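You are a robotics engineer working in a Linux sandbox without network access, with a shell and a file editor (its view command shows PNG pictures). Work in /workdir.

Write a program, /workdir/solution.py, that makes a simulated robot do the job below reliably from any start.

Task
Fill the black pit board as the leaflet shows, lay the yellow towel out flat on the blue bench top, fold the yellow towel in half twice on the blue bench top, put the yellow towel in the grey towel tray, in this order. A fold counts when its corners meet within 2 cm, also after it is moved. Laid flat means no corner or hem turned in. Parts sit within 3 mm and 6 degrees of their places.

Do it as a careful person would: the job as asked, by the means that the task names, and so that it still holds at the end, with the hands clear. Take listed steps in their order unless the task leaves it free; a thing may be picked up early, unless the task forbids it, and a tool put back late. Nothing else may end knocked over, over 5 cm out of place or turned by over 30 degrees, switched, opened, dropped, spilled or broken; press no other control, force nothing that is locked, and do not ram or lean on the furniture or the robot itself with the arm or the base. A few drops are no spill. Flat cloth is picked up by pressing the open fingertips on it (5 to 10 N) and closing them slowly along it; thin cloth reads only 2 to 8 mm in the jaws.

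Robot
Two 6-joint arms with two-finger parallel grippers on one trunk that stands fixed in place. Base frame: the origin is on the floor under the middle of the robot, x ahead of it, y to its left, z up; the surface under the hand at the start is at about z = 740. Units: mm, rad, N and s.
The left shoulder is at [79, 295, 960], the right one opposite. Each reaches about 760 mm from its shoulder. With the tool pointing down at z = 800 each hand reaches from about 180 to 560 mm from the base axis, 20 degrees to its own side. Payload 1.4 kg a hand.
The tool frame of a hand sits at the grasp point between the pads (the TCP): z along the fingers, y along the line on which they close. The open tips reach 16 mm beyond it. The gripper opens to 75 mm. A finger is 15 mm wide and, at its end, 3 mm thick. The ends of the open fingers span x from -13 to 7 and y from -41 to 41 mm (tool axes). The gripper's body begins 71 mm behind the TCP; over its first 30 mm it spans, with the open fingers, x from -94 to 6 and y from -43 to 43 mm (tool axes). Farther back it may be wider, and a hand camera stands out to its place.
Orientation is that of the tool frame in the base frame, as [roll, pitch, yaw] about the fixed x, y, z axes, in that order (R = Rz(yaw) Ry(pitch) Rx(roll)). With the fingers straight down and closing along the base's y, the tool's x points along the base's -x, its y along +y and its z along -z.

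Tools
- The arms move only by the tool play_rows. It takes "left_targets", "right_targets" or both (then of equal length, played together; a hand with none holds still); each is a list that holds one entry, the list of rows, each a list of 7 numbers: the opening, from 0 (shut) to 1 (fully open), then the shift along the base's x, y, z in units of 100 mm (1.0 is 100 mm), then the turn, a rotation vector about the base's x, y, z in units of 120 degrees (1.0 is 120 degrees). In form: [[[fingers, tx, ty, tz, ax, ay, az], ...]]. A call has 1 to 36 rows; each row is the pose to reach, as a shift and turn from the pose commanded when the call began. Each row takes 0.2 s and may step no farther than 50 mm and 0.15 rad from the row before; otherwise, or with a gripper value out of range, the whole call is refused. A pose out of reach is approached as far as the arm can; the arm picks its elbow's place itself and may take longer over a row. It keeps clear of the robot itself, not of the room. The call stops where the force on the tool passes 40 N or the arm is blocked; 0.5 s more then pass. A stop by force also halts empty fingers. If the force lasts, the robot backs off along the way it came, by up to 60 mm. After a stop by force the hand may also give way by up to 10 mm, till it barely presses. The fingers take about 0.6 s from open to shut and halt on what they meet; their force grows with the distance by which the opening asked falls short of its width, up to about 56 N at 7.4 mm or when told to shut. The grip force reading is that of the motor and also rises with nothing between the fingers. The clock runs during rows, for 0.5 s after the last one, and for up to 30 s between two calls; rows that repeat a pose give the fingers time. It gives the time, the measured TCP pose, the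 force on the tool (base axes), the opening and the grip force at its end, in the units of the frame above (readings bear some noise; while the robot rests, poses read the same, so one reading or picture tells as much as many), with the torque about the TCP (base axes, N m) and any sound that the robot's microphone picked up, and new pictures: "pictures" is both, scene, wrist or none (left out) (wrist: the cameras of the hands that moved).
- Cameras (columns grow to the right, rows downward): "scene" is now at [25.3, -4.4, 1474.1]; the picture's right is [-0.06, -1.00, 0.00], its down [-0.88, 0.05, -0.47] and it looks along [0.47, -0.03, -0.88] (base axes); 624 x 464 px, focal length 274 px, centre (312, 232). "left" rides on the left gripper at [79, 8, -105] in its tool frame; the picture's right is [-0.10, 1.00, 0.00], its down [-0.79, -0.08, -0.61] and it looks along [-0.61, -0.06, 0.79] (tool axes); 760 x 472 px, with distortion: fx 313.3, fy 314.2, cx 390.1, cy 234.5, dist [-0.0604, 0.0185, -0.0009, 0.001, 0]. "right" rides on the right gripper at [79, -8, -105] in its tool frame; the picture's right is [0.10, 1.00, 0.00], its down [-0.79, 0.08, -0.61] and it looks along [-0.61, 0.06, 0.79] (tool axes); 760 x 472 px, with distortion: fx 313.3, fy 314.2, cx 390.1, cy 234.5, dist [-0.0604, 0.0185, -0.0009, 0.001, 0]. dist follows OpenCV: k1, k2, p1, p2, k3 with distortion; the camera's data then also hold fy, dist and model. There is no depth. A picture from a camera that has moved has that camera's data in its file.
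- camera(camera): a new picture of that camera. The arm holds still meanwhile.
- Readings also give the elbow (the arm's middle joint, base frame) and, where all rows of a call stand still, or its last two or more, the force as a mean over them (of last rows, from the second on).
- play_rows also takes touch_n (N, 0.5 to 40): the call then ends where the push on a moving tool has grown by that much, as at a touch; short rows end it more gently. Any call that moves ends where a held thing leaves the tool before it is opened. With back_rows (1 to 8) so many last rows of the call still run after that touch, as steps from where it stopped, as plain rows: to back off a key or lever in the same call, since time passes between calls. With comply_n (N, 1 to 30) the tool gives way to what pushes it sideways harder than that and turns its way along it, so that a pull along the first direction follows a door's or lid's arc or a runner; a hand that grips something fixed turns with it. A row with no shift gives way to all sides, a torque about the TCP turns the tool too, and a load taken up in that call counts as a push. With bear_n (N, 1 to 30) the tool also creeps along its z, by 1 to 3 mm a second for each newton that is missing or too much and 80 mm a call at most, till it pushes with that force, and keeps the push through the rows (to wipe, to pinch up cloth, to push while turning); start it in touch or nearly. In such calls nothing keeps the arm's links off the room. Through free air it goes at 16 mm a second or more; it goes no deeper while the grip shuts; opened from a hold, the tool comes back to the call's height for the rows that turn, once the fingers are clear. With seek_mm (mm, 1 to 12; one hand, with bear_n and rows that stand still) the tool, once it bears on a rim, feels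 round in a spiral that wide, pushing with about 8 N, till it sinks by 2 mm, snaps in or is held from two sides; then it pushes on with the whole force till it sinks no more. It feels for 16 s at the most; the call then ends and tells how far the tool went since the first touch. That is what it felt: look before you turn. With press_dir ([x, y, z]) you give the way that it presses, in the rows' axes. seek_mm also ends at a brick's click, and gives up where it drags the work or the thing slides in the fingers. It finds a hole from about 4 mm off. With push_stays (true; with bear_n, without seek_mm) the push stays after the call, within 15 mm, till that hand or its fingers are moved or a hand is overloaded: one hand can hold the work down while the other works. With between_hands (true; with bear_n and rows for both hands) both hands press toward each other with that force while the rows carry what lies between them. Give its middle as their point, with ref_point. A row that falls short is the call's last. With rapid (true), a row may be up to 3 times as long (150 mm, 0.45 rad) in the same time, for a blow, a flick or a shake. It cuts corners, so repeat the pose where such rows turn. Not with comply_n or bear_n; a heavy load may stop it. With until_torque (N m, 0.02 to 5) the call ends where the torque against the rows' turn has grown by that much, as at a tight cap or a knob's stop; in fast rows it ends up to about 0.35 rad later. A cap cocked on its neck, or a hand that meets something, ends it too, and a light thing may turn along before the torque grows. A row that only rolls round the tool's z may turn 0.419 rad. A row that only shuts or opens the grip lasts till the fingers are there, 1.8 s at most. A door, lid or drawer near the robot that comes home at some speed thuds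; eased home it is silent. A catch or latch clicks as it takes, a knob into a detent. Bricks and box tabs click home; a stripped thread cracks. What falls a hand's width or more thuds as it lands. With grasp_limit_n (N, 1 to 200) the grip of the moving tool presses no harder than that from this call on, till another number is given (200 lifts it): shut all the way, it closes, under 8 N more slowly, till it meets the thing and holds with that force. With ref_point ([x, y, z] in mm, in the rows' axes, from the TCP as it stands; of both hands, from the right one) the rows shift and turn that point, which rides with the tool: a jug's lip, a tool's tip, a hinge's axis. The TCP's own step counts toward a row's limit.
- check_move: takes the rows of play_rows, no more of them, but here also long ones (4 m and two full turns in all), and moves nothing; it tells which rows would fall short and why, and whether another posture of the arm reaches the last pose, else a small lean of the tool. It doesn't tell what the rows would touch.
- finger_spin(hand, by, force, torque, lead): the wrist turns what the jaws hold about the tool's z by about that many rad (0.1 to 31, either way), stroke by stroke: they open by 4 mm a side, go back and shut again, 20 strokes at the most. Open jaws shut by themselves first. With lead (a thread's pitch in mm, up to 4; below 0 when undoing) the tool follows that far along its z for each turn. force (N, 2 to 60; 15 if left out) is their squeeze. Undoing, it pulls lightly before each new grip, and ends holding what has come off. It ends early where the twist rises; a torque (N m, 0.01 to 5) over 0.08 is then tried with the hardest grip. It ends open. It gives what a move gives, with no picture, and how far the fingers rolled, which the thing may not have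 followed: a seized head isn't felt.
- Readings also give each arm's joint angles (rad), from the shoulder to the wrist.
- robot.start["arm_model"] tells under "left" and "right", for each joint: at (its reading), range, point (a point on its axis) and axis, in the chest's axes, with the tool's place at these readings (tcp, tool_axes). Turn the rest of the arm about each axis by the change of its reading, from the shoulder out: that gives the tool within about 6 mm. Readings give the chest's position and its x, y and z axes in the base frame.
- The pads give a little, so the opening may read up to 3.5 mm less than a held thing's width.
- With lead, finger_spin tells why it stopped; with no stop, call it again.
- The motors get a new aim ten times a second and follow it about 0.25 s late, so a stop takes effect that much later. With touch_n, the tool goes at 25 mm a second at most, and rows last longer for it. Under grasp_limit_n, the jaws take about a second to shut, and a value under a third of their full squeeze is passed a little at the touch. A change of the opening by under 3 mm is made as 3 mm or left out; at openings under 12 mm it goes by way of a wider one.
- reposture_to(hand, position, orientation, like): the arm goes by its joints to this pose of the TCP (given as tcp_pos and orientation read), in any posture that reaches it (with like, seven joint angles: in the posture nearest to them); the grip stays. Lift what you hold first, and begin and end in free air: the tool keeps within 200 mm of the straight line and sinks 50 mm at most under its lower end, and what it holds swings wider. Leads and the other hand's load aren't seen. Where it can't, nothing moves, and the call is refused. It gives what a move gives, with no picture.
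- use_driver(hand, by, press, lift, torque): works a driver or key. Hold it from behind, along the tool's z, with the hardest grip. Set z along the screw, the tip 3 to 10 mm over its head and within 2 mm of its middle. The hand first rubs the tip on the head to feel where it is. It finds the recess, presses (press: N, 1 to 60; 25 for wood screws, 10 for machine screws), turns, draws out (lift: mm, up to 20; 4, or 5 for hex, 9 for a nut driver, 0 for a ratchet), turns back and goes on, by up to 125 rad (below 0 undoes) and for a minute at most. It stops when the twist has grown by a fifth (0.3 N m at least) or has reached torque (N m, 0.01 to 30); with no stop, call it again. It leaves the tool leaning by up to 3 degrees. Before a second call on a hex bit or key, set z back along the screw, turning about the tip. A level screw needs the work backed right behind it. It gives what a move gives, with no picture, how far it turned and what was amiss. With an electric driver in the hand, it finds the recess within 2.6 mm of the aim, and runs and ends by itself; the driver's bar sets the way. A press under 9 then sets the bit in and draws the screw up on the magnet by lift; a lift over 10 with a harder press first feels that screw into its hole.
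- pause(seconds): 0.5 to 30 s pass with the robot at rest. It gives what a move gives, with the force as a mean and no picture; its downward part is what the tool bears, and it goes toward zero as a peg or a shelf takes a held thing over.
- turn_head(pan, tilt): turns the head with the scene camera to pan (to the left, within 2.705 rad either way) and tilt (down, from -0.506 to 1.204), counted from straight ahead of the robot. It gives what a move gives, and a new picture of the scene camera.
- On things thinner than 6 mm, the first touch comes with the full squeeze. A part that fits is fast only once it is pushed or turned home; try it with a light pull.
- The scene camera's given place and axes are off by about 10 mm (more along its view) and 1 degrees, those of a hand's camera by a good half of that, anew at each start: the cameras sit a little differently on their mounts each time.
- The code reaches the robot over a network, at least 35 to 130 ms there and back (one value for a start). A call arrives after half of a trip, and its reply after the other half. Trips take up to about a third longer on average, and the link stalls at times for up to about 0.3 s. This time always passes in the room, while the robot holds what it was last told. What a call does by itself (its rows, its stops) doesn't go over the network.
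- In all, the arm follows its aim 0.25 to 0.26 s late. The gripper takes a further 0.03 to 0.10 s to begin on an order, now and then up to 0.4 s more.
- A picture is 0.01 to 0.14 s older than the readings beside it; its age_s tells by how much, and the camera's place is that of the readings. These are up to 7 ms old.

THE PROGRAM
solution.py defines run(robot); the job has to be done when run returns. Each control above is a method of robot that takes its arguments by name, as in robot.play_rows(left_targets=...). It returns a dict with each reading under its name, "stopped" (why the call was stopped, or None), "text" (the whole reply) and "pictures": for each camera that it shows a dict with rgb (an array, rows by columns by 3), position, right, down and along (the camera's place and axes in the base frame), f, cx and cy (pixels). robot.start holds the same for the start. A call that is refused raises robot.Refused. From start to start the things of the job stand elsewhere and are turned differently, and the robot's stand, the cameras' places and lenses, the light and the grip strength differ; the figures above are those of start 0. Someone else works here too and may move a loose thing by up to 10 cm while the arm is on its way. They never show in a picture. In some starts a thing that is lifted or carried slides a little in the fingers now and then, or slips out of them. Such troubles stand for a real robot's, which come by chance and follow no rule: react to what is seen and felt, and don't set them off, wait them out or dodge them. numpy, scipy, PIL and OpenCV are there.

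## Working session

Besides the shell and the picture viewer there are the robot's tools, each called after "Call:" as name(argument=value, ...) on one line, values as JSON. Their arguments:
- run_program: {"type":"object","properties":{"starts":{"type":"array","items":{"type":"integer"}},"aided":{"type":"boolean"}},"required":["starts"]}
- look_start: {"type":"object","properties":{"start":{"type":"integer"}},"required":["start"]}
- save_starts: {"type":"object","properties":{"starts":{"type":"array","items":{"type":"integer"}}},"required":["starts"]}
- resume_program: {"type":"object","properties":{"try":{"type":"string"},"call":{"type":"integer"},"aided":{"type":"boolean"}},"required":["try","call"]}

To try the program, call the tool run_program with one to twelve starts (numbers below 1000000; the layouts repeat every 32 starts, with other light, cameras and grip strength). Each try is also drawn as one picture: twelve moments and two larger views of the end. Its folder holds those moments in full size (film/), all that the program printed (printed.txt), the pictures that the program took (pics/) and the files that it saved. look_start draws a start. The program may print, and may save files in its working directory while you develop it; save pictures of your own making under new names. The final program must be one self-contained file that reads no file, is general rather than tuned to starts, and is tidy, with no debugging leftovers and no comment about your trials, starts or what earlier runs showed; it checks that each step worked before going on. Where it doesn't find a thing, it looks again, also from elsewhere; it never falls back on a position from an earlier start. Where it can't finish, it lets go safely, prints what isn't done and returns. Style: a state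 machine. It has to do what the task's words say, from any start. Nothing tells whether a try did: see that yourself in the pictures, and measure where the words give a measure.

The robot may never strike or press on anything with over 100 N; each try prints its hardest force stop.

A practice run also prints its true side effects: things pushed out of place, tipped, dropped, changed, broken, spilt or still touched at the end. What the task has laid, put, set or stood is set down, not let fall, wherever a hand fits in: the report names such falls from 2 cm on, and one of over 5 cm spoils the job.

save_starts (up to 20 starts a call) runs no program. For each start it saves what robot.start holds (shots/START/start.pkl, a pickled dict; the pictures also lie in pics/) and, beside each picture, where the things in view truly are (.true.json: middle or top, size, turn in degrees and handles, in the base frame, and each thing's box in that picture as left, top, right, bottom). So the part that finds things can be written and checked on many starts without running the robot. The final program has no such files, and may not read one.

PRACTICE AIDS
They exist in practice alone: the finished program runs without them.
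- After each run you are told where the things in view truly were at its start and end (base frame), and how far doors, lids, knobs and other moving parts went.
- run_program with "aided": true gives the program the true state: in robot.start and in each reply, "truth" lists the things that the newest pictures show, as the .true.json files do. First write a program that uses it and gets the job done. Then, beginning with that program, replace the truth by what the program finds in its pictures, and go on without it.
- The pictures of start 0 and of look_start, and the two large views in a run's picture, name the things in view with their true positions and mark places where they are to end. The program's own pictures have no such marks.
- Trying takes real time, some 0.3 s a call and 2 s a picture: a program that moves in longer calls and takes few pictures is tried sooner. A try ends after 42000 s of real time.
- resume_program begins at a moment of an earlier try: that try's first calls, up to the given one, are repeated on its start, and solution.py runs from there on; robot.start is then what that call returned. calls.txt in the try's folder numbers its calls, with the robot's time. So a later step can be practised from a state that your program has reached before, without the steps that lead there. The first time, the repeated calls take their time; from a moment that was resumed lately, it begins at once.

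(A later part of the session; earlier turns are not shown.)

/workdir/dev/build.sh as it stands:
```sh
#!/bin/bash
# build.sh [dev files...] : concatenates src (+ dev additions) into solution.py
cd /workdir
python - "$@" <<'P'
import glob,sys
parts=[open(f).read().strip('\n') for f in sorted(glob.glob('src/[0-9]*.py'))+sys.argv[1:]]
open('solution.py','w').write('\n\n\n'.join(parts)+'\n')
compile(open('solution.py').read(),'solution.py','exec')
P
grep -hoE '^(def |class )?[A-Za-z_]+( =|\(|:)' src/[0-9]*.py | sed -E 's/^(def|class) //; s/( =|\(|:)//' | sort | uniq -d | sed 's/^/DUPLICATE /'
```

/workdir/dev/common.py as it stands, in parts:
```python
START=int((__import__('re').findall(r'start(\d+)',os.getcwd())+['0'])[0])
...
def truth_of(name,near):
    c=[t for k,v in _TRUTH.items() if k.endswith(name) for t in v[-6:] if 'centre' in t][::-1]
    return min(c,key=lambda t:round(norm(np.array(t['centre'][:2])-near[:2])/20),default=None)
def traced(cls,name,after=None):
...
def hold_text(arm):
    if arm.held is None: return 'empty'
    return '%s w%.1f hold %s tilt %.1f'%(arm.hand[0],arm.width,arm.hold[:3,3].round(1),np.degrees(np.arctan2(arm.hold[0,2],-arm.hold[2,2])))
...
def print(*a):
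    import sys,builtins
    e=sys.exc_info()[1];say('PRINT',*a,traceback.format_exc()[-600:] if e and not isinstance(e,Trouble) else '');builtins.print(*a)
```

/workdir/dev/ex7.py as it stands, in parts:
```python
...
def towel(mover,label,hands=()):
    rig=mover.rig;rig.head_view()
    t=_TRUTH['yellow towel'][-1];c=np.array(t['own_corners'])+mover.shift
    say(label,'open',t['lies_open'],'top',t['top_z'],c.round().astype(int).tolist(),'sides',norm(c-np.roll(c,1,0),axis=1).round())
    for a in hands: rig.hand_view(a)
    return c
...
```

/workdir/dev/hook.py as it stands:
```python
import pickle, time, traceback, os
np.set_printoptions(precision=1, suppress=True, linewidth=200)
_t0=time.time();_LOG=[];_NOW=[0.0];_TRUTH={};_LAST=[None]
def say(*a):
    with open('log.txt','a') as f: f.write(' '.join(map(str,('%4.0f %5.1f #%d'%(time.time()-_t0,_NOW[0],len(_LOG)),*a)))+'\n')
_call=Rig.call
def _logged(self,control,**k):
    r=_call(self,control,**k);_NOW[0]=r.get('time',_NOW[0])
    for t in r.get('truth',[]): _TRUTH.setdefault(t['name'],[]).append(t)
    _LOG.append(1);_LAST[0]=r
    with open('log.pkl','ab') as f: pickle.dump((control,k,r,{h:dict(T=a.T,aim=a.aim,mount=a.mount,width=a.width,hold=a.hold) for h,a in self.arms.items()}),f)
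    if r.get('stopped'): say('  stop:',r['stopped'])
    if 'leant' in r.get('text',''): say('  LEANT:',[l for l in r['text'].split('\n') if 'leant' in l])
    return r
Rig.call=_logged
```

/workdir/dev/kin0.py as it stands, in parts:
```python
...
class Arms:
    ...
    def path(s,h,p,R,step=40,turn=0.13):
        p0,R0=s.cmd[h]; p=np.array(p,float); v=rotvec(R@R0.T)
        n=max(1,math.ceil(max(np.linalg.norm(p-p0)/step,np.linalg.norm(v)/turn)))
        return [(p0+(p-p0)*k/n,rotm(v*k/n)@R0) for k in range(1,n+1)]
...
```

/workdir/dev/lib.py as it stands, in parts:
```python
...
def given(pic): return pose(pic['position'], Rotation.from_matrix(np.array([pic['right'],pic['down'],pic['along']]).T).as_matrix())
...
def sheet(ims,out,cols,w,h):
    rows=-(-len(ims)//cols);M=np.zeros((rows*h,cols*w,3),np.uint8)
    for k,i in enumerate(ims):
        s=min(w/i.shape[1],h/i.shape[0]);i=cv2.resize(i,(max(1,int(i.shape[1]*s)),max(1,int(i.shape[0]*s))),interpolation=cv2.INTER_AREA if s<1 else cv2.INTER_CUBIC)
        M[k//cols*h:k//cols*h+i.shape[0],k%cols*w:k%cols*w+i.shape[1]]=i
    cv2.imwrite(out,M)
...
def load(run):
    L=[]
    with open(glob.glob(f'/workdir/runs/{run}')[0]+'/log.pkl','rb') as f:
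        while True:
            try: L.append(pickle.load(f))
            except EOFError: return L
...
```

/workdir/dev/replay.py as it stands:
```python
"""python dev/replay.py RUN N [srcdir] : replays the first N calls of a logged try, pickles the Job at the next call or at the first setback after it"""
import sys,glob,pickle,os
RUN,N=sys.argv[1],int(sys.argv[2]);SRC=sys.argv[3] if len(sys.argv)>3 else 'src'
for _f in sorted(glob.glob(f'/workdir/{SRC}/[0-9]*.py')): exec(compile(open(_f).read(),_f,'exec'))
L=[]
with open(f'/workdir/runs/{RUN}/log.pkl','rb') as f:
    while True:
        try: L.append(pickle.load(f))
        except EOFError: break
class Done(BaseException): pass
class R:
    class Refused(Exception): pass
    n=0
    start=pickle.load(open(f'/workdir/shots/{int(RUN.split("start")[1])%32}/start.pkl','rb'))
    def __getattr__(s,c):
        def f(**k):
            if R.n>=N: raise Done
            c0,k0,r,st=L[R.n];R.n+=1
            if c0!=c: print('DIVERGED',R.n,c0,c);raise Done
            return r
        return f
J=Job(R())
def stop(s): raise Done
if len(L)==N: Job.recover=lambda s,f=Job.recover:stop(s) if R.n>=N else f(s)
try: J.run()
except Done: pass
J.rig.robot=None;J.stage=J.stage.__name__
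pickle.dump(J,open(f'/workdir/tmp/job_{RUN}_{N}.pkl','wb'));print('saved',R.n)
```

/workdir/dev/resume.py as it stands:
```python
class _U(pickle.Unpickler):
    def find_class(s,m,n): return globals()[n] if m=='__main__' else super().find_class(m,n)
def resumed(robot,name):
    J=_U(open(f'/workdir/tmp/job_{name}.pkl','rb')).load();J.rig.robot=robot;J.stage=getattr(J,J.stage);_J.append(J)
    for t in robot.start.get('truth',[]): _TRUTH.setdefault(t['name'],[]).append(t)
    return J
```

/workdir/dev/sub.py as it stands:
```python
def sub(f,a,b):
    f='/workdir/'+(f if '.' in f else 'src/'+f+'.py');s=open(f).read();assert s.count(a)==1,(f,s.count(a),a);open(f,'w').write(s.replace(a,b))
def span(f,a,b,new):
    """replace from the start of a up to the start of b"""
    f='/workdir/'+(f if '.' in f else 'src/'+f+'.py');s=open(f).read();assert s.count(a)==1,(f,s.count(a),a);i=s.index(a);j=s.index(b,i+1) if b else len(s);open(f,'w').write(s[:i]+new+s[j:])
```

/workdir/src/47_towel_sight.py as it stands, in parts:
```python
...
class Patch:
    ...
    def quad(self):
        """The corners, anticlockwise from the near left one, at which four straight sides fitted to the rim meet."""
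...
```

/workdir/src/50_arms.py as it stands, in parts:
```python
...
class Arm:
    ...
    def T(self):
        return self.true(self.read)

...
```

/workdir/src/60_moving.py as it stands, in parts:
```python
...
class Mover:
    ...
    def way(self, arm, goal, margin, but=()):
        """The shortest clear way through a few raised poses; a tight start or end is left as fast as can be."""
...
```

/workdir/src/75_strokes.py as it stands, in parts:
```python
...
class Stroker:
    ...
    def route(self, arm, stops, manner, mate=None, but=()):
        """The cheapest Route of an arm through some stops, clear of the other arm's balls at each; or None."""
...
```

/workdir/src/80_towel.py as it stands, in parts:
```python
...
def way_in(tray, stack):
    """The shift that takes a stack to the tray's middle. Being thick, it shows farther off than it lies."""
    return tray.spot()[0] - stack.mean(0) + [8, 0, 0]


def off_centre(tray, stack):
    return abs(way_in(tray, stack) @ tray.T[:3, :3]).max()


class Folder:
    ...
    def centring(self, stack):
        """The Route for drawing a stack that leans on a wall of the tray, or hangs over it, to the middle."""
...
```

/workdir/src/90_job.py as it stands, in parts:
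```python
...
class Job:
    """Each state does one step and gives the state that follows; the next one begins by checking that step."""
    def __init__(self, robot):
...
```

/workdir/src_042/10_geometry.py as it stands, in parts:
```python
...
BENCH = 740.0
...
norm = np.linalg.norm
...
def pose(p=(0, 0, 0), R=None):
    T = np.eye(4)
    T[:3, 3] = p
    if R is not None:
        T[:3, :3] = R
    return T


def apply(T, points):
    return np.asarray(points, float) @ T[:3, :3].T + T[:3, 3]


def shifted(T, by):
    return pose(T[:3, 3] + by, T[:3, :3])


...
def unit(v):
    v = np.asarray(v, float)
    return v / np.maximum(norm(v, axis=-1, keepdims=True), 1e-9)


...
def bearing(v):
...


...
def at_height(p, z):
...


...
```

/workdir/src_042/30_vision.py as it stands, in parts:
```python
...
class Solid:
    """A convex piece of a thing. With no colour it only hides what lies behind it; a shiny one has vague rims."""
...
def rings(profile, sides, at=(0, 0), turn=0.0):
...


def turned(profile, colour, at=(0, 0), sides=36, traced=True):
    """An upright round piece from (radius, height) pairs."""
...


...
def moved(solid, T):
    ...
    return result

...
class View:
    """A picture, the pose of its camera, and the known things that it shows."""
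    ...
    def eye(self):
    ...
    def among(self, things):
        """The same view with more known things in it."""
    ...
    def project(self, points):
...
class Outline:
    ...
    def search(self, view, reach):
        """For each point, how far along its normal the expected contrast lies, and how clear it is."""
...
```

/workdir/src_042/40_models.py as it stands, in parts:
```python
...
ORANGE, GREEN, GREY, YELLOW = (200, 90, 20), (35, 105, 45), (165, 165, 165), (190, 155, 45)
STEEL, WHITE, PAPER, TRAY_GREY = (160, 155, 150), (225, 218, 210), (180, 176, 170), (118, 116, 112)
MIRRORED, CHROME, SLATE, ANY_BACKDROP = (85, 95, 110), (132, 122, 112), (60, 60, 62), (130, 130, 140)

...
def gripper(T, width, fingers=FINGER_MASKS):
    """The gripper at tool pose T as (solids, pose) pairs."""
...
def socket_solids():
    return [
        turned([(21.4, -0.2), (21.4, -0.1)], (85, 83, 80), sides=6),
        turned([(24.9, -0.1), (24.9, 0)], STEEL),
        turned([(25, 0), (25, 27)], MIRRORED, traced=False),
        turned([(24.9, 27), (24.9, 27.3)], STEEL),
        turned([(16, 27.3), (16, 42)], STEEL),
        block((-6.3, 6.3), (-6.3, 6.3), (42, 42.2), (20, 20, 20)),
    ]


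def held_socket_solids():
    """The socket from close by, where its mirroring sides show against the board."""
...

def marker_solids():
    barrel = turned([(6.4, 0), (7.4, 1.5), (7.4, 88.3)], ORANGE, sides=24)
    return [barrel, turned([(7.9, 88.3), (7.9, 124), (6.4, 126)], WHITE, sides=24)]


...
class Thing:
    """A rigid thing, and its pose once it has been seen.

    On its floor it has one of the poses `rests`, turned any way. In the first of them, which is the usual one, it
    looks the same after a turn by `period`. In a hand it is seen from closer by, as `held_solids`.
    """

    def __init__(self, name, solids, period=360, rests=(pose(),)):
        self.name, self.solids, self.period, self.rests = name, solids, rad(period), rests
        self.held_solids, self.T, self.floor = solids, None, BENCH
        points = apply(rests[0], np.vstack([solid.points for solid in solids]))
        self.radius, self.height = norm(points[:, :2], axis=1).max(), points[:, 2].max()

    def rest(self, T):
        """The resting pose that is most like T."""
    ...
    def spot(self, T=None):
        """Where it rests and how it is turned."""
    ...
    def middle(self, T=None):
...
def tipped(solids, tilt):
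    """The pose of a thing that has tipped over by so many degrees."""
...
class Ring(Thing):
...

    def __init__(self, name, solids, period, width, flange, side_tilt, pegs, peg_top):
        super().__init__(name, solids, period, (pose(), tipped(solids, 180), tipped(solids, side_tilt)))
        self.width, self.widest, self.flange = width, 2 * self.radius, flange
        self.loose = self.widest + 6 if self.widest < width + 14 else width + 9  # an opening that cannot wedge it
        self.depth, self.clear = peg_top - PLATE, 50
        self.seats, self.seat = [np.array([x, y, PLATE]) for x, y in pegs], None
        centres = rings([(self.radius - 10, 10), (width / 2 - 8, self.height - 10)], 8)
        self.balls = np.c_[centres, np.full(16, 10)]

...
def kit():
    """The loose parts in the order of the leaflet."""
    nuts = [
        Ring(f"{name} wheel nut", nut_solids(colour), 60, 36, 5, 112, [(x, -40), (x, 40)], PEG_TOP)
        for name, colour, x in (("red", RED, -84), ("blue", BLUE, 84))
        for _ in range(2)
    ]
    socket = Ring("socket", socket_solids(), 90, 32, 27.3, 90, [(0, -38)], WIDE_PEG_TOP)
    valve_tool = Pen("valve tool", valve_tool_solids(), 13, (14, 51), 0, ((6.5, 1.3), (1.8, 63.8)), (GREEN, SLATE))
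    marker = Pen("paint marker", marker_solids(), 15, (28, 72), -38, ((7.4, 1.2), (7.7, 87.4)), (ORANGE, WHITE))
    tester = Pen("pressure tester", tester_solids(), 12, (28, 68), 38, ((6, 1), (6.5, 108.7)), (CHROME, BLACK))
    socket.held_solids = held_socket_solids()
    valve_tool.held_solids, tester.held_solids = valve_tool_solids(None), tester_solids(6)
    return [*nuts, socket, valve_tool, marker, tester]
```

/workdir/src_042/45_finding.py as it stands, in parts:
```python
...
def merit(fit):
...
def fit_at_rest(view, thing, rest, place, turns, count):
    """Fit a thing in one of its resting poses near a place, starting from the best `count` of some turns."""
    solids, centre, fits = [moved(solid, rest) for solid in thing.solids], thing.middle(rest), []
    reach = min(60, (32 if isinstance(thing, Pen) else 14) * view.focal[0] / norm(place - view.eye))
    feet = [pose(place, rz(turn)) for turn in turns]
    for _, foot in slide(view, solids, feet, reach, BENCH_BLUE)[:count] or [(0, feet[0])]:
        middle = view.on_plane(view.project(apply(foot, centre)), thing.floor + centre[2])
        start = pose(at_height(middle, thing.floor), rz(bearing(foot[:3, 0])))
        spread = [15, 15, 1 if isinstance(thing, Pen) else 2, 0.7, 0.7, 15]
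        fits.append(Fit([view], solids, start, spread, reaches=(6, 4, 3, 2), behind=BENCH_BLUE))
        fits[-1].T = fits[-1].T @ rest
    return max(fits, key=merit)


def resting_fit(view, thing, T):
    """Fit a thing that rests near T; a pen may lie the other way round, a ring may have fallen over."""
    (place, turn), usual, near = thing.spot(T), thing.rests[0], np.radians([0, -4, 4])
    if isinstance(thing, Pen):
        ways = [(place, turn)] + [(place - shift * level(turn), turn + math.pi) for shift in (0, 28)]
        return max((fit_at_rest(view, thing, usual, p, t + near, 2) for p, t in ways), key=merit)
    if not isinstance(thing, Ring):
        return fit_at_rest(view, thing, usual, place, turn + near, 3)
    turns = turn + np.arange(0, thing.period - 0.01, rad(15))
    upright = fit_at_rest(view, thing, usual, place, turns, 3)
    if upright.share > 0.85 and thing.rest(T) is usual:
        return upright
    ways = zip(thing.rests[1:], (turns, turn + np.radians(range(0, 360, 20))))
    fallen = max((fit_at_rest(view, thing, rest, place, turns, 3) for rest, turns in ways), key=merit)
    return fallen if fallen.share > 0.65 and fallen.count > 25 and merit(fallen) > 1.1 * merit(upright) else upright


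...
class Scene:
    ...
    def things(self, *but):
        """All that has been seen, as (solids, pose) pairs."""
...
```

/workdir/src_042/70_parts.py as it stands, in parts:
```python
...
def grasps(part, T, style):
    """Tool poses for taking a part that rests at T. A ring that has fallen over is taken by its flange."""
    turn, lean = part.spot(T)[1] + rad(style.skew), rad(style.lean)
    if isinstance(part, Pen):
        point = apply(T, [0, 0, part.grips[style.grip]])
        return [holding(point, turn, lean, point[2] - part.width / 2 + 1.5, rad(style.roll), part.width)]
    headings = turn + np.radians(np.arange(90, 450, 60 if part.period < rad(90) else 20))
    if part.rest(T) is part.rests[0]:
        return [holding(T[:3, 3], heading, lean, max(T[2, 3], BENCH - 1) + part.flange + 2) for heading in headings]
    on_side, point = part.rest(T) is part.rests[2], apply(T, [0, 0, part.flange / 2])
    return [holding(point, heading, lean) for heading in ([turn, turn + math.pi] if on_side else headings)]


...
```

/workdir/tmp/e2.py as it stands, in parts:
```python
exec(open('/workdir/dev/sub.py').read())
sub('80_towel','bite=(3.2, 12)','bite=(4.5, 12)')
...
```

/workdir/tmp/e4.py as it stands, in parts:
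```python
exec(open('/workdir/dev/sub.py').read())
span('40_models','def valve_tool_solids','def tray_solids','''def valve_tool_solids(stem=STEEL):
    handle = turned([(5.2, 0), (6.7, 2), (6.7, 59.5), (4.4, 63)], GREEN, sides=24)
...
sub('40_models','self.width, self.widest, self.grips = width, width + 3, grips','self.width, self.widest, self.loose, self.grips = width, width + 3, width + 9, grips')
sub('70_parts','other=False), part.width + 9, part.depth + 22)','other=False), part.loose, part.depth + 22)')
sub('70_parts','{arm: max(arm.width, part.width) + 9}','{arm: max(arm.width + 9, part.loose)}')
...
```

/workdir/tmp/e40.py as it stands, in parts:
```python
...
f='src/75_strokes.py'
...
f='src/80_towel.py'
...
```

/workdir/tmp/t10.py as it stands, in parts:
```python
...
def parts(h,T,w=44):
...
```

Call:
resume_program(try="042_start482", call=178, aided=true)

```text
start 482: the program ran to its end; ended at 260 s after 23 calls; force stops 0; side effects: none; picture: runs/043_start482/film.png
truly, at the start (base frame, mm): black pit board middle [487.0, 112.0, 763.0], turned -71.0 degrees; red wheel nut middle [311.0, 134.0, 750.0], turned -105.0 degrees; red wheel nut middle [321.0, -8.0, 750.0], turned 18.0 degrees; blue wheel nut middle [368.0, -87.0, 750.0], turned -165.0 degrees; blue wheel nut middle [315.0, 250.0, 750.0], turned 164.0 degrees; wheel nut socket middle [339.0, 414.0, 761.0], turned 81.0 degrees; orange paint marker middle [272.0, -464.0, 747.0], turned -36.0 degrees; green valve tool middle [252.0, -153.0, 746.0], turned 140.0 degrees; tyre pressure tester middle [360.0, -363.0, 747.0], turned -11.0 degrees; yellow towel middle [558.0, -171.0, 759.0], its own corners [[541.0, -109.0, 743.0], [437.0, -165.0, 743.0], [667.0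, -302.0, 743.0], [614.0, -86.0, 744.0]], 37% lying open; blue bench top top [548.0, -120.0, 740.0], turned -90.0 degrees; tray top [550.0, -452.0, 744.0], turned -114.0 degrees; grey towel tray middle [550.0, -452.0, 752.0], turned -114.0 degrees
truly, at the end (base frame, mm): black pit board middle [487.0, 112.0, 763.0], turned -71.0 degrees; red wheel nut middle [422.0, 179.0, 764.0], turned -10.0 degrees; red wheel nut middle [497.0, 205.0, 764.0], turned 49.0 degrees; blue wheel nut middle [552.0, 46.0, 764.0], turned 111.0 degrees; blue wheel nut middle [476.0, 19.0, 764.0], turned -130.0 degrees; wheel nut socket middle [378.0, 301.0, 764.0], turned -147.0 degrees; orange paint marker middle [272.0, -464.0, 747.0], turned -36.0 degrees; green valve tool middle [252.0, -153.0, 746.0], turned 140.0 degrees; yellow towel middle [558.0, -171.0, 759.0], its own corners [[541.0, -109.0, 743.0], [437.0, -165.0, 743.0], [667.0, -302.0, 743.0], [614.0, -86.0, 744.0]], 37% lying open; blue bench top top [548.0, -120.0, 740.0], turned -90.0 degrees; tray top [550.0, -452.0, 744.0], turned -114.0 degrees; leaflet middle [733.0, 225.0, 873.0], turned -95.0 degrees
```

```bash
cd /workdir; cat runs/043_start482/log.txt | cut -c1-500; cat > tmp/s1.py <<'P'
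exec(open('/workdir/dev/lib.py').read())
J=pickle.load(open('/workdir/tmp/job_042_start482_178.pkl','rb'))
M,S=J.mover,J.scene;part=S.parts[4];part.T,part.floor=None,BENCH
V=[]
for c,k,r,st in load('043_start482'):
    if c=='camera': h=k['camera'];V.append(View(r['pictures'][h],st[h]['T']@st[h]['mount'],gripper(st[h]['T'],st[h]['width'])))
def crop(v,f=None,P=[378,301,765],n=260):
    uv=v.project(P);r=48*v.focal[0]/((P-v.eye)@v.T[:3,2]);s=n/(2*r)*(-1 if v.size[0]==760 else 1)
    A=np.array([[s,0,n/2-s*uv[0]],[0,s,n/2-s*uv[1]]]);im=cv2.warpAffine(v.rgb[...,::-1].astype(np.uint8),A,(n,n),flags=cv2.INTER_CUBIC);im=cv2.convertScaleAbs(im,alpha=1.5)
    for _,o,p,cl in (f.edges if f else []):
        pr=v.project(apply(f.T,o.points));ok=(abs(((pr-p)*o.normal).sum(1))<1.2)&(cl>0)
        for q,k in zip(pr@A[:,:2].T+A[:,2],ok): cv2.circle(im,tuple(q.round().astype(int).tolist()),2,(0,255,0) if k else (255,0,255),-1)
    return im
if __name__=='__main__' and len(sys.argv)>1:
    sheet([crop(v) for v in V],'tmp/a.png',6,260,260);print([v.eye.round() for v in V])
P
python tmp/s1.py 1
```

```text
 585   0.0 #1 [{'name': 'wheel nut socket', 'centre': [378.0, 301.0, 764.0], 'size': [50.0, 51.0, 42.0], 'yaw': -147.0, 'tilt': 121, 'foot_top_z': [730.0, 798.0]}]
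[array([ 119.,  367., 1041.]), array([255., 346., 951.]), array([256., 257., 950.]), array([313., 413., 950.]), array([313., 189., 950.]), array([391., 378., 977.]), array([400., 171., 951.]), array([378., 299., 990.]), array([377., 303., 989.]), array([380., 303., 990.]), array([188., -27., 943.]), array([429.,   8., 905.])]
```

View /workdir/tmp/a.png

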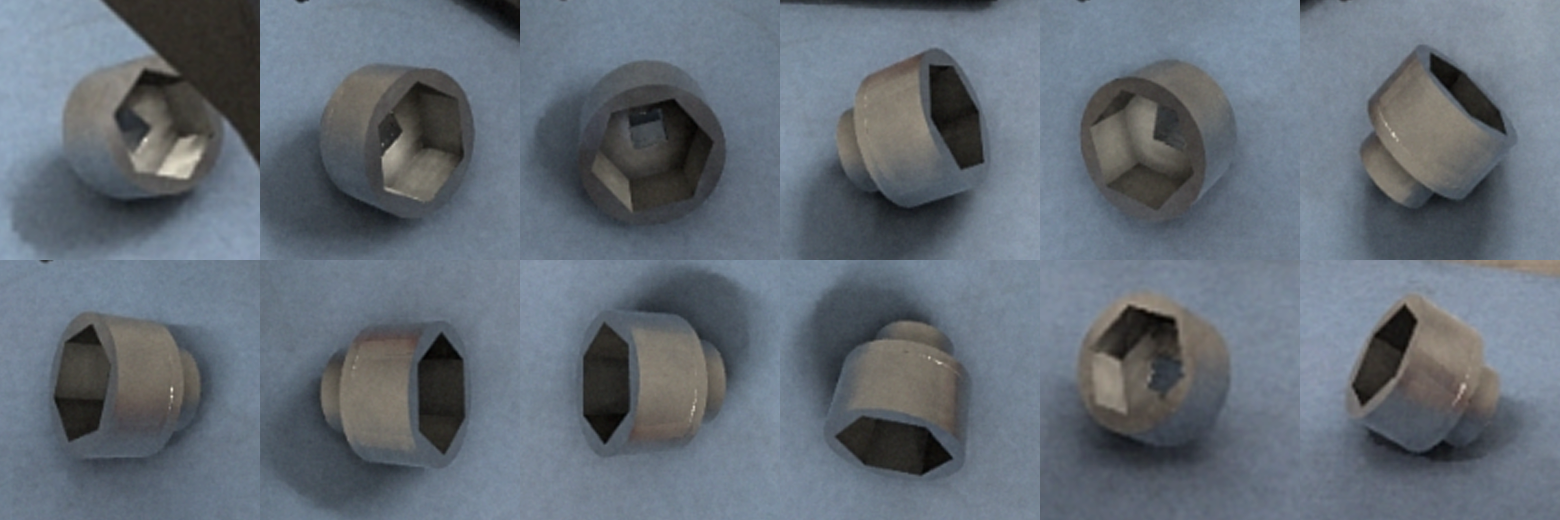

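```bash
cd /workdir; cat > tmp/s2.py <<'P'
exec(open('/workdir/tmp/s1.py').read().split("if __name__")[0])
L=load('042_start482')
for n in (177,179,183,191):
    c,k,r,st=L[n-1];h=k['camera'];pic=r['pictures'][h]
    V.append(View(pic,given(pic)@J.rig.head_error) if h=='scene' else View(pic,st[h]['T']@st[h]['mount'],gripper(st[h]['T'],st[h]['width'])))
V=[v.among(S.things(part)) for v in V]
def sh(s): s.shiny=True;return s
def model(bore,barrel,shiny,face=None):
    m=[sh(turned([(19.8,-.2),(19.8,-.1)],bore)),turned([(24.9,0),(24.9,26.6)],barrel),turned([(16,26.6),(16,42)],barrel)]
    if shiny: sh(m[1]);sh(m[2])
    return m
ims=[]
for name,m in (('A',model((55,52,45),(110,108,104),0)),('B',model((55,52,45),(110,108,104),1)),('C',model((55,52,45),CHROME,1)),('D',model((55,52,45),(90,92,96),0)),('E',model((55,52,45),(90,92,96),1)),('H',[sh(turned([(19.8,-.2),(19.8,-.1)],(55,52,45)))]+held_socket_solids())):
    part.solids=m;out=[]
    for v in V:
        F=[fit_at_rest(v,part,tipped(m,t),np.array([383,297,740.]),np.radians(range(0,360,20)),3) for t in (121,90)]
        f=max(F,key=merit);c=apply(f.T,[0,0,21])
        out.append('%d:%.2f/%d e%d h%d'%(121 if f is F[0] else 90,f.share,f.count,norm(c[:2]-[378,301]),math.degrees(bearing(f.T[:3,2]))))
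        if name==sys.argv[1]: ims.append(crop(v,f))
    print(name,' | '.join(out))
sheet(ims,'tmp/a.png',6,260,260)
P
time python tmp/s2.py B
```

```text
A 90:0.45/19 e11 h161 | 121:0.65/82 e1 h24 | 121:0.71/95 e1 h24 | 121:0.58/68 e1 h25 | 121:0.71/92 e0 h24 | 121:0.65/74 e0 h25 | 121:0.65/77 e2 h23 | 121:0.55/66 e0 h24 | 121:0.47/57 e3 h25 | 121:0.50/60 e2 h24 | 121:0.65/43 e14 h24 | 121:0.77/60 e6 h21 | 121:0.76/22 e1 h23 | 90:0.41/28 e9 h-59 | 121:0.79/59 e3 h24 | 121:0.73/35 e25 h15
B 90:0.58/32 e4 h32 | 121:0.72/92 e1 h24 | 121:0.78/103 e1 h24 | 121:0.62/73 e1 h26 | 121:0.73/94 e1 h24 | 121:0.61/69 e1 h25 | 121:0.78/92 e2 h22 | 121:0.57/69 e0 h24 | 121:0.50/61 e4 h24 | 121:0.54/65 e2 h23 | 121:0.72/47 e14 h24 | 121:0.85/66 e8 h23 | 121:0.69/20 e2 h40 | 90:0.59/26 e11 h162 | 121:0.90/66 e3 h23 | 121:0.81/38 e17 h20
C 121:0.52/35 e4 h80 | 121:0.71/90 e1 h24 | 121:0.55/71 e1 h46 | 121:0.62/72 e1 h26 | 121:0.70/89 e1 h24 | 121:0.60/68 e2 h26 | 121:0.69/82 e2 h22 | 121:0.56/67 e0 h25 | 121:0.51/62 e4 h25 | 121:0.50/61 e2 h22 | 121:0.69/45 e14 h23 | 121:0.82/64 e8 h22 | 90:0.72/18 e3 h51 | 90:0.56/20 e8 h179 | 121:0.86/62 e3 h25 | 121:0.79/37 e16 h20
D 121:0.62/45 e6 h20 | 121:0.73/92 e1 h24 | 121:0.70/93 e1 h24 | 121:0.50/56 e3 h37 | 121:0.68/89 e0 h24 | 90:0.46/36 e4 h36 | 121:0.58/68 e1 h16 | 121:0.48/59 e3 h-104 | 121:0.43/50 e3 h-98 | 121:0.51/62 e4 h18 | 90:0.52/34 e15 h17 | 90:0.54/27 e0 h-58 | 121:0.83/24 e1 h21 | 90:0.60/44 e1 h1 | 121:0.67/50 e3 h24 | 90:0.86/25 e33 h-89
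E 121:0.73/27 e8 h161 | 121:0.82/102 e1 h24 | 121:0.80/105 e1 h24 | 90:0.56/45 e4 h55 | 121:0.70/90 e1 h23 | 121:0.56/62 e2 h28 | 121:0.75/88 e2 h20 | 121:0.49/58 e6 h156 | 90:0.47/38 e2 h-97 | 121:0.48/58 e7 h-74 | 90:0.68/27 e17 h-65 | 121:0.69/54 e9 h29 | 121:0.82/23 e3 h0 | 121:0.62/43 e0 h12 | 121:0.77/57 e4 h28 | 90:0.71/34 e15 h22
H 121:0.58/41 e5 h21 | 121:0.65/84 e1 h13 | 121:0.67/89 e1 h24 | 121:0.46/59 e2 h-96 | 121:0.61/79 e0 h23 | 121:0.44/58 e1 h-119 | 121:0.45/57 e3 h139 | 121:0.40/54 e3 h-112 | 121:0.37/48 e2 h-98 | 121:0.43/57 e4 h20 | 121:0.50/34 e4 h34 | 121:0.42/37 e2 h86 | 121:0.82/23 e0 h2 | 121:0.57/41 e6 h22 | 121:0.64/49 e3 h24 | 121:0.54/28 e29 h75
real	0m18.176s
user	0m18.067s
sys	0m0.308s
```

View /workdir/tmp/a.png

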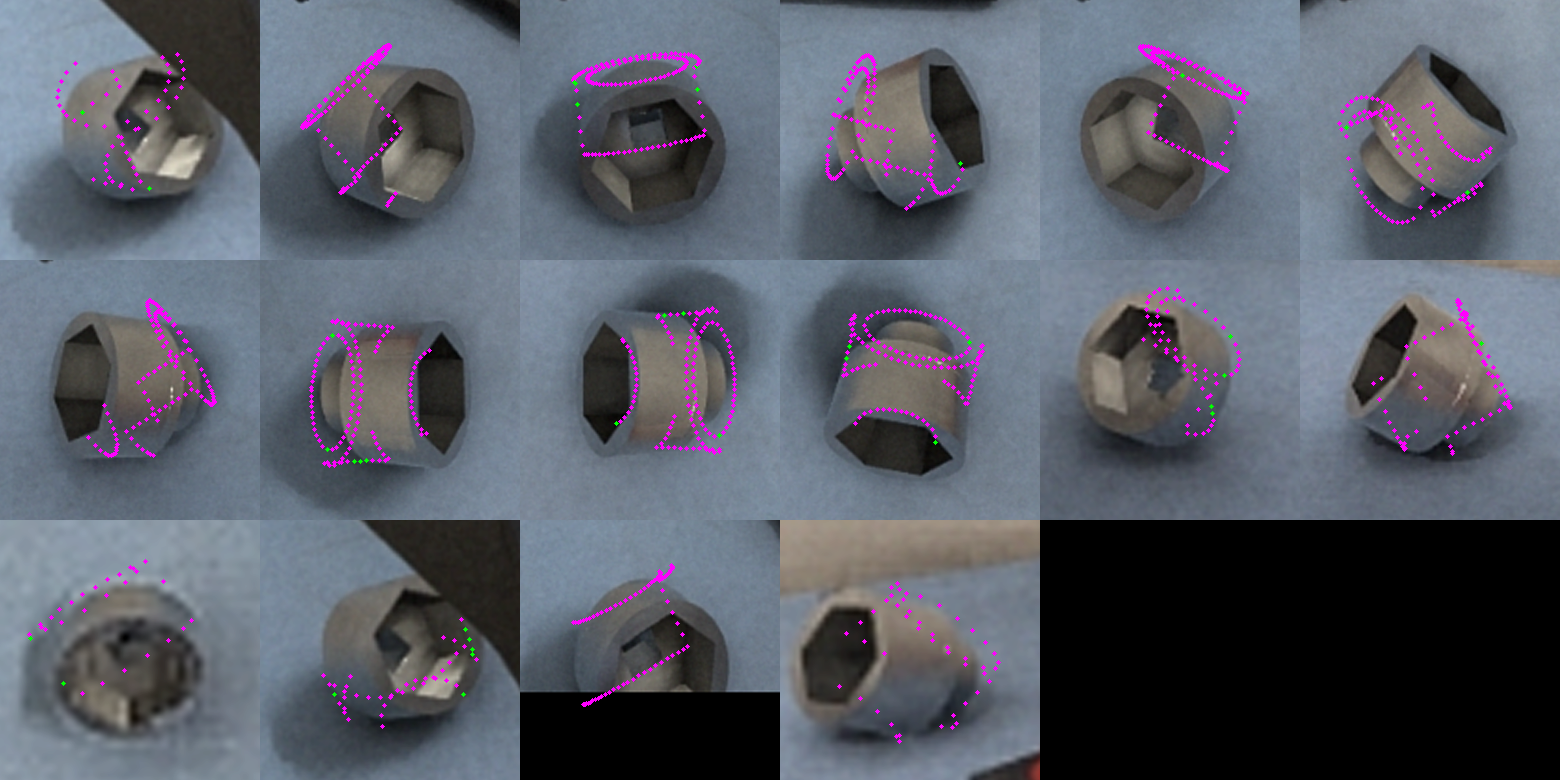

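```bash
cd /workdir; cat > tmp/e3.py <<'P'
exec(open('/workdir/dev/sub.py').read())
sub('40_models','''        turned([(21.4, -0.2), (21.4, -0.1)], (85, 83, 80), sides=6),
        turned([(24.9, -0.1), (24.9, 0)], STEEL),
        turned([(25, 0), (25, 27)], MIRRORED, traced=False),''','''        turned([(21.4, -0.2), (21.4, -0.1)], (85, 83, 80), sides=6),
        turned([(24.9, -0.1), (24.9, 0)], STEEL),
        turned([(25, 0), (25, 27)], MIRRORED, traced=False),''')
sub('40_models','''def marker_solids():''','''def fallen_socket_solids():
    """The socket with its dark mouth in sight, which may be turned any way."""
    pieces = ((19.8, -0.2, -0.1, (55, 52, 45)), (24.9, 0, 26.6, DULL_STEEL), (16, 26.6, 42, DULL_STEEL))
    return [Solid(rings([(r, bottom), (r, top)], 36), colour, shiny=True) for r, bottom, top, colour in pieces]


def marker_solids():''')
sub('40_models','''STEEL, WHITE, PAPER, TRAY_GREY = (160, 155, 150), (225, 218, 210), (180, 176, 170), (118, 116, 112)
''','''STEEL, DULL_STEEL = (160, 155, 150), (110, 108, 104)
WHITE, PAPER, TRAY_GREY = (225, 218, 210), (180, 176, 170), (118, 116, 112)
''')
sub('40_models','''    looks the same after a turn by `period`. In a hand it is seen from closer by, as `held_solids`.''','''    looks the same after a turn by `period`. It shows as `held_solids` in a hand, and as `fallen_solids` in other rests.''')
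sub('40_models','''        self.held_solids, self.T, self.floor = solids, None, BENCH
''','''        self.held_solids = self.fallen_solids = solids
        self.T, self.floor = None, BENCH
''')
sub('40_models','''flange, side_tilt, pegs, peg_top):
        super().__init__(name, solids, period, (pose(), tipped(solids, 180), tipped(solids, side_tilt)))''','''flange, side_tilts, pegs, peg_top):
        super().__init__(name, solids, period, (pose(), *(tipped(solids, tilt) for tilt in (180, *side_tilts))))''')
sub('40_models','36, 5, 112, [','36, 5, [112], [')
sub('40_models','32, 27.3, 90, [','32, 27.3, [90, 121], [')
sub('40_models','''    socket.held_solids = held_socket_solids()
''','''    socket.held_solids, socket.fallen_solids = held_socket_solids(), fallen_socket_solids()
''')
sub('45_finding','''    solids, centre, fits = [moved(solid, rest) for solid in thing.solids], thing.middle(rest), []
    reach = min(60, (32 if isinstance(thing, Pen) else 14) * view.focal[0] / norm(place - view.eye))
''','''    usual, centre, fits = rest is thing.rests[0], thing.middle(rest), []
    solids = [moved(solid, rest) for solid in (thing.solids if usual else thing.fallen_solids)]
    reach = min(60, (14 if usual and not isinstance(thing, Pen) else 32) * view.focal[0] / norm(place - view.eye))
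''')
sub('45_finding','''    ways = zip(thing.rests[1:], (turns, turn + np.radians(range(0, 360, 20))))
''','''    ways = [(thing.rests[1], turns)] + [(rest, turn + np.radians(range(0, 360, 20))) for rest in thing.rests[2:]]
''')
sub('70_parts','part.rest(T) is part.rests[2]','part.rest(T) is not part.rests[1]')
P
python tmp/e3.py; cat > tmp/s3.py <<'P'
exec(open('/workdir/tmp/s1.py').read().split("if __name__")[0])
import re
part=S.parts[4]=kit()[4]
def both(v,place):
    turns=np.radians(range(0,90,15));u=fit_at_rest(v,part,part.rests[0],place,turns,3)
    F=[fit_at_rest(v,part,r,place,turns if k==0 else np.radians(range(0,360,20)),3) for k,r in enumerate(part.rests[1:])];f=max(F,key=merit)
    return 'u%.2f/%d f%d %.2f/%d r%.2f'%(u.share,u.count,F.index(f),f.share,f.count,merit(f)/(merit(u)+1e-6)),f
if sys.argv[1]=='f':
  for v in V:
    t,f=both(v.among(S.things(part)),np.array([390,288,740.]));print(t,'e%d h%d'%(norm(apply(f.T,[0,0,21])[:2]-[378,301]),math.degrees(bearing(f.T[:3,2]))))
else:
  for d in sorted(glob.glob('/workdir/runs/04[12]_start*')):
    m=re.search(r"#(\d+) locate \('socket', \(array\(\[ *([-\d.]+), +([-\d.]+)",open(d+'/log.txt').read())
    if not m: continue
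    L=load(os.path.basename(d));n=int(m[1]);P=np.array([float(m[2]),float(m[3]),740]);o=[]
    for c,k,r,st in L[n-1:n+3]:
        if c=='camera' and k['camera']!='scene': h=k['camera'];o.append(both(View(r['pictures'][h],st[h]['T']@st[h]['mount'],gripper(st[h]['T'],st[h]['width'])),P)[0])
    print(d[-7:],' | '.join(o));del L
P
python tmp/s3.py f > tmp/o1.txt & python tmp/s3.py u; wait; cat tmp/o1.txt
```

```text
tart453 u0.99/86 f0 0.37/50 r0.29 | u0.98/98 f2 0.38/69 r0.32
tart460 u0.95/90 f0 0.80/106 r0.91 | u1.00/105 f1 0.50/55 r0.37
tart463 u0.93/87 f0 0.95/124 r1.22 | u0.98/99 f1 0.50/84 r0.47
tart464 u1.00/80 f2 0.51/31 r0.32 | u1.00/101 f1 0.43/29 r0.23
tart466 u0.98/85 f0 0.48/66 r0.43 | u1.00/107 f2 0.54/55 r0.39
tart468 u0.99/81 f2 0.42/33 r0.27 | u1.00/100 f2 0.41/38 r0.25
tart469 u0.99/92 f0 0.90/116 r1.02 | u1.00/98 f1 0.46/73 r0.39
tart471 u0.95/87 f0 0.47/65 r0.43 | u1.00/104 f2 0.43/40 r0.26
tart472 u0.89/84 f0 0.89/117 r1.18 | u1.00/102 f2 0.41/39 r0.25
tart475 u0.89/84 f0 0.89/116 r1.16 | u0.99/100 f2 0.49/47 r0.34
tart476 u1.00/81 f0 0.33/41 r0.23 | u0.98/105 f1 0.35/56 r0.26
tart479 u0.99/85 f2 0.45/35 r0.29 | u1.00/110 f2 0.49/49 r0.32
tart480 u0.96/89 f0 0.93/119 r1.12 | u0.99/104 f2 0.43/41 r0.27
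tart482 u0.94/87 f0 0.56/76 r0.56 | u1.00/105 f2 0.60/95 r0.57
tart485 u0.98/86 f2 0.43/34 r0.28 | u0.96/98 f1 0.32/37 r0.21
tart488 u0.97/86 f1 0.43/37 r0.29 | u0.99/96 f1 0.53/48 r0.38
tart491 u0.92/84 f0 0.55/72 r0.55 | u0.99/100 f2 0.47/43 r0.31
tart494 u0.95/87 f0 0.50/66 r0.46 | u1.00/102 f0 0.46/80 r0.41
tart497 u0.97/87 f0 0.37/52 r0.29 | u0.99/110 f0 0.47/84 r0.41
tart499 u0.90/86 f0 0.93/124 r1.24 | u0.00/0 f2 0.18/17 r753685.97
tart502 u0.94/87 f0 0.77/101 r0.89 | u0.99/97 f0 0.38/58 r0.29
tart506 u0.90/73 f0 0.47/57 r0.46 | u0.82/96 f1 0.47/54 r0.43
tart507 u0.93/87 f0 0.99/129 r1.31 | u0.99/98 f2 0.44/41 r0.29
tart511 u0.98/83 f0 0.36/47 r0.28 | u0.99/101 f2 0.44/41 r0.28
u0.37/14 f2 0.68/25 r2.45 e9 h162
u0.18/15 f2 0.73/93 r9.97 e1 h24
u0.19/16 f2 0.48/62 r5.07 e7 h18
u0.22/18 f2 0.63/74 r5.91 e1 h26
u0.14/11 f2 0.70/90 r14.81 e1 h24
u0.17/15 f2 0.61/68 r7.41 e1 h25
u0.23/19 f2 0.79/93 r7.53 e2 h22
u0.10/9 f2 0.57/68 r15.40 e0 h24
u0.10/9 f2 0.55/66 r15.43 e4 h24
u0.09/8 f2 0.52/64 r16.51 e2 h23
u0.21/8 f2 0.72/47 r8.32 e13 h24
u0.30/14 f2 0.83/65 r5.90 e7 h22
```

```bash
cd /workdir; cat > tmp/e4.py <<'P'
exec(open('/workdir/dev/sub.py').read())
sub('40_models','''def fallen_socket_solids():
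    """The socket with its dark mouth in sight, which may be turned any way."""''','''def lying_socket_solids():
    """The socket on its side, where it may have rolled its six-sided mouth any way."""''')
sub('40_models','and as `fallen_solids` in other rests.','and as `lying_solids` on its side.')
sub('40_models','self.held_solids = self.fallen_solids = solids','self.held_solids = self.lying_solids = solids')
sub('40_models','socket.fallen_solids = held_socket_solids(), fallen_socket_solids()','socket.lying_solids = held_socket_solids(), lying_socket_solids()')
sub('45_finding','''    usual, centre, fits = rest is thing.rests[0], thing.middle(rest), []
    solids = [moved(solid, rest) for solid in (thing.solids if usual else thing.fallen_solids)]
    reach = min(60, (14 if usual and not isinstance(thing, Pen) else 32) * view.focal[0] / norm(place - view.eye))
''','''    on_side, centre, fits = abs(rest[2, 2]) < 0.9, thing.middle(rest), []
    solids = [moved(solid, rest) for solid in (thing.lying_solids if on_side else thing.solids)]
    reach = min(60, (32 if on_side else 14) * view.focal[0] / norm(place - view.eye))
''')
sub('45_finding','''    return fallen if fallen.share > 0.65 and fallen.count > 25 and merit(fallen) > 1.1 * merit(upright) else upright
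''','''    clearer = fallen.share > min(0.65, upright.share + 0.25) and merit(fallen) > 1.1 * merit(upright)
    return fallen if clearer and fallen.count > 25 else upright
''')
P
python tmp/e4.py; cat > tmp/x1.py <<'P'
class Enough(BaseException): pass
def run(robot):
    J=resumed(robot,'042_start482_178');old=J.scene.parts[4];J.scene.parts[4]=kit()[4]
    for t in [*J.scene.parts,J.scene.board,J.scene.tray,J.scene.leaflet]:
        if not hasattr(t,'lying_solids'): t.lying_solids=t.solids
    J.centrings=0
    f=Job.find_part
    def g(J):
        if J.scene.parts[4].seat is not None or J.setbacks>5 or J.uncoverings: raise Enough
        return f(J)
    Job.find_part=g;J.stage=J.find_part;Job.uncover_part=lambda J:(_ for _ in ()).throw(Enough())
    traced(Handler,'refit_hold',lambda H,r,a,v:(hold_text(a),a.held.middle().round(),truth_of('socket',a.held.middle())))
    traced(Handler,'reach_for',lambda H,r,t,g,h:(g.held.middle().round(),g.held.T[:3,2].round(2),truth_of('socket',g.held.middle())))
    try: J.run()
    except Enough: pass
P
dev/build.sh dev/hook.py dev/common.py dev/towel_log.py dev/resume.py tmp/x1.py
```

```text
(no output)
```

Call:
resume_program(try="042_start482", call=178, aided=true)

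```text
start 482: the program ran to its end; ended at 282 s after 52 calls; force stops 0; side effects: none; picture: runs/044_start482/film.png
truly, at the start (base frame, mm): black pit board middle [487.0, 112.0, 763.0], turned -71.0 degrees; red wheel nut middle [311.0, 134.0, 750.0], turned -105.0 degrees; red wheel nut middle [321.0, -8.0, 750.0], turned 18.0 degrees; blue wheel nut middle [368.0, -87.0, 750.0], turned -165.0 degrees; blue wheel nut middle [315.0, 250.0, 750.0], turned 164.0 degrees; wheel nut socket middle [339.0, 414.0, 761.0], turned 81.0 degrees; orange paint marker middle [272.0, -464.0, 747.0], turned -36.0 degrees; green valve tool middle [252.0, -153.0, 746.0], turned 140.0 degrees; tyre pressure tester middle [360.0, -363.0, 747.0], turned -11.0 degrees; yellow towel middle [558.0, -171.0, 759.0], its own corners [[541.0, -109.0, 743.0], [437.0, -165.0, 743.0], [667.0, -302.0, 743.0], [614.0, -86.0, 744.0]], 37% lying open; blue bench top top [548.0, -120.0, 740.0], turned -90.0 degrees; tray top [550.0, -452.0, 744.0], turned -114.0 degrees; grey towel tray middle [550.0, -452.0, 752.0], turned -114.0 degrees
truly, at the end (base frame, mm): black pit board middle [487.0, 112.0, 763.0], turned -71.0 degrees; red wheel nut middle [422.0, 179.0, 764.0], turned -10.0 degrees; red wheel nut middle [497.0, 205.0, 764.0], turned 49.0 degrees; blue wheel nut middle [552.0, 46.0, 764.0], turned 111.0 degrees; blue wheel nut middle [476.0, 19.0, 764.0], turned -130.0 degrees; wheel nut socket middle [451.0, 100.0, 775.0], turned -73.0 degrees; orange paint marker middle [272.0, -464.0, 747.0], turned -36.0 degrees; green valve tool middle [252.0, -153.0, 746.0], turned 140.0 degrees; tyre pressure tester middle [360.0, -363.0, 747.0],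 turned -11.0 degrees; yellow towel middle [558.0, -171.0, 759.0], its own corners [[541.0, -109.0, 743.0], [437.0, -165.0, 743.0], [667.0, -302.0, 743.0], [614.0, -86.0, 744.0]], 37% lying open; blue bench top top [548.0, -120.0, 740.0], turned -90.0 degrees; tray top [550.0, -452.0, 744.0], turned -114.0 degrees; leaflet middle [733.0, 225.0, 873.0], turned -95.0 degrees; grey towel tray middle [550.0, -452.0, 752.0], turned -114.0 degrees
```

```bash
cd /workdir; cut -c1-330 runs/044_start482/log.txt
```

```text
  21 219.5 #4 locate ('socket', (array([379., 303., 764.]), np.float64(-0.5)), [378.0, 301.0, 764.0])
  44 228.3 #11 pick l w49.1 hold [ 5.8  0.  -1.7] tilt -140.7
  45 228.3 #12 refit_hold ('l w49.1 hold [ 4.9  0.2 -3.4] tilt -140.7', array([372., 302., 782.]), {'name': 'wheel nut socket', 'centre': [371.0, 301.0, 782.0], 'size': [50.0, 51.0, 42.0], 'yaw': -143.0, 'tilt': 123, 'foot_top_z': [745.0, 819.0]})
  73 235.5 #14 refit_hold ('l w48.6 hold [ 4.3 -0.  -3.3] tilt -140.7', array([373., -49., 865.]), {'name': 'wheel nut socket', 'centre': [370.0, -46.0, 864.0], 'size': [50.0, 51.0, 42.0], 'yaw': -113.0, 'tilt': 75, 'foot_top_z': [833.0, 895.0]})
 105 244.1 #22 reach_for (array([371., -44., 862.]), array([-0.1, -1. ,  0.3]), {'name': 'wheel nut socket', 'centre': [370.0, -46.0, 864.0], 'size': [50.0, 51.0, 42.0], 'yaw': -113.0, 'tilt': 75, 'foot_top_z': [832.0, 895.0]})
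 137 251.4 #26 hand_over r w31.3 hold [12.3  0.  45.2] tilt -20.0
 181 257.7 #29 lower (np.float64(1.4), array([-0.8,  0.2,  0.4]))
 193 260.0 #31 put_aside 
 193 260.0 #31 set_upright 
 216 265.9 #34 locate ('socket', (array([340.,  -5., 763.]), np.float64(1.0)), [340.0, -2.0, 761.0])
 259 273.4 #41 pick l w31.3 hold [ 5.1 -0.  45. ] tilt -10.1
 272 275.4 #43 refit_hold ('l w31.3 hold [ 5.2 -0.2 45.3] tilt -10.0', array([453.,  96., 834.]), {'name': 'wheel nut socket', 'centre': [452.0, 97.0, 835.0], 'size': [50.0, 51.0, 42.0], 'yaw': -70.0, 'tilt': 1, 'foot_top_z': [813.0, 856.0]})
 272 275.4 #43 sight_seat (True, 'l w31.3 hold [ 5.2 -0.2 45.3] tilt -10.0', array([  2.6, -38.1,  73.4]))
 281 276.5 #45 refit_hold ('l w31.3 hold [ 5.2 -0.2 45.3] tilt -10.0', array([451.,  97., 806.]), {'name': 'wheel nut socket', 'centre': [450.0, 99.0, 807.0], 'size': [50.0, 51.0, 42.0], 'yaw': -72.0, 'tilt': 1, 'foot_top_z': [785.0, 828.0]})
 281 276.5 #45 sight_seat (True, 'l w31.3 hold [ 5.2 -0.2 45.3] tilt -10.0', array([  0.6, -39. ,  45.5]))
 287 277.5 #47 refit_hold ('l w31.3 hold [ 5.2 -0.3 45.2] tilt -10.0', array([452.,  98., 802.]), {'name': 'wheel nut socket', 'centre': [451.0, 99.0, 802.0], 'size': [50.0, 51.0, 42.0], 'yaw': -72.0, 'tilt': 1, 'foot_top_z': [781.0, 823.0]})
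 287 277.5 #47 sight_seat (True, 'l w31.3 hold [ 5.2 -0.3 45.2] tilt -10.0', array([  0.2, -38.3,  40.8]))
 303 279.6 #49 lower (np.float64(-0.2), array([-2. ,  0. , -1.5]))
 320 281.7 #52 seat ('socket', (array([-0.4,  0.1, 21. ]), 0, [487.0, 112.0, 763.0], -71.0))
```

```bash
cd /workdir; cat > dev/short.py <<'P'
SHORT={513:45,524:75}
_draw=Job.draw_stack
def _short(J,route):
    d=SHORT.pop(START,0)
    if d and route:
        for a,P in route.paths.items():
            u=unit(at_height(P[-1][:3,3]-P[-3][:3,3],0))
            for k,s in ((-1,1),(-2,1),(-3,1),(-4,.6)): P[k]=shifted(P[k],-u*d*s)
        say('SHORT',d)
    return _draw(J,route)
Job.draw_stack=_short
traced(Job,'centre_stack',lambda J,r:(r.__name__,way_in(J.scene.tray,J.scene.towel.quad())[:2]))
P
dev/build.sh dev/hook.py dev/common.py dev/towel_log.py dev/short.py; export OMP_NUM_THREADS=1; (timeout 300 python dev/mock_towel.py 1 & timeout 300 python dev/mock_towel.py 12; wait) 2>&1 | tail -8 | cut -c1-200; tail -5 tmp/mock_start1/log.txt | cut -c1-200; cat > tmp/t1.py <<'P'
exec(open('/workdir/dev/lib.py').read())
import subprocess
J=pickle.load(open('/workdir/tmp/job_042_start507_518.pkl','rb'))
S=J.scene;q=S.towel.quad();print(q.round(),S.tray.spot(),way_in(S.tray,q),off_centre(S.tray,q))
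r=J.folder.centring(q);print(r and (r.cost,[(a.hand,[T[:3,3].round() for T in P]) for a,P in r.paths.items()]))
P
sed -i 's/^J.rig.robot=None/if len(sys.argv)>4: J.scene.find_towel(View(L[N-1][2]["pictures"]["scene"],pose(L[N-1][2]["pictures"]["scene"]["position"],np.array([L[N-1][2]["pictures"]["scene"][k] for k in ("right","down","along")]).T)@J.rig.head_error))\nJ.rig.robot=None/' dev/replay.py
```

```text
The board is filled, and the folded towel lies in the tray.
Setback: a pinch has not taken the layers it should.
Setback: a pinch has not taken the layers it should.
Setback: a pinch has not taken the layers it should.
The board is filled, and the folded towel lies in the tray.
  30 235.7 #143 carry ([('r', [574, -283, 23], array([-0., -0., -0.]), 10)], '')
  30 235.7 #143 letgo [('r', [574, -283, 23], 10)] 
  30 242.4 #146 >centre_stack area 0.257 sides [150 150 150 150] flaw 1 q01 [[491,-169],[493,-319]]
  30 242.4 #146 centre_stack ('put_tray_back', array([ 8., -0.]))
  30 243.3 #147 PRINT The board is filled, and the folded towel lies in the tray. 
```

```bash
cd /workdir; export OMP_NUM_THREADS=1; grep -n "random\|rng\|width" dev/mock_towel.py | cut -c1-220 | head; diff <(cat src_042/*.py) <(sed -n '1,/^import pickle, time/p' runs/042_start507/solution.py) | grep -c '^[<>] .'; mkdir -p tmp/src042run; sed -n '1,/^import pickle, time/p' runs/042_start507/solution.py | head -n -1 > tmp/src042run/10_all.py; time python dev/replay.py 042_start507 518 tmp/src042run
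```

```text
16:    for h,a in m.arms.items(): a.width=max(a.width,wid[0]);r[h+'_gripper_width']=a.width
35
Setback: the arm met something.
DIVERGED 198 camera play_rows
saved 198
real	0m27.570s
user	0m26.359s
sys	0m0.474s
```

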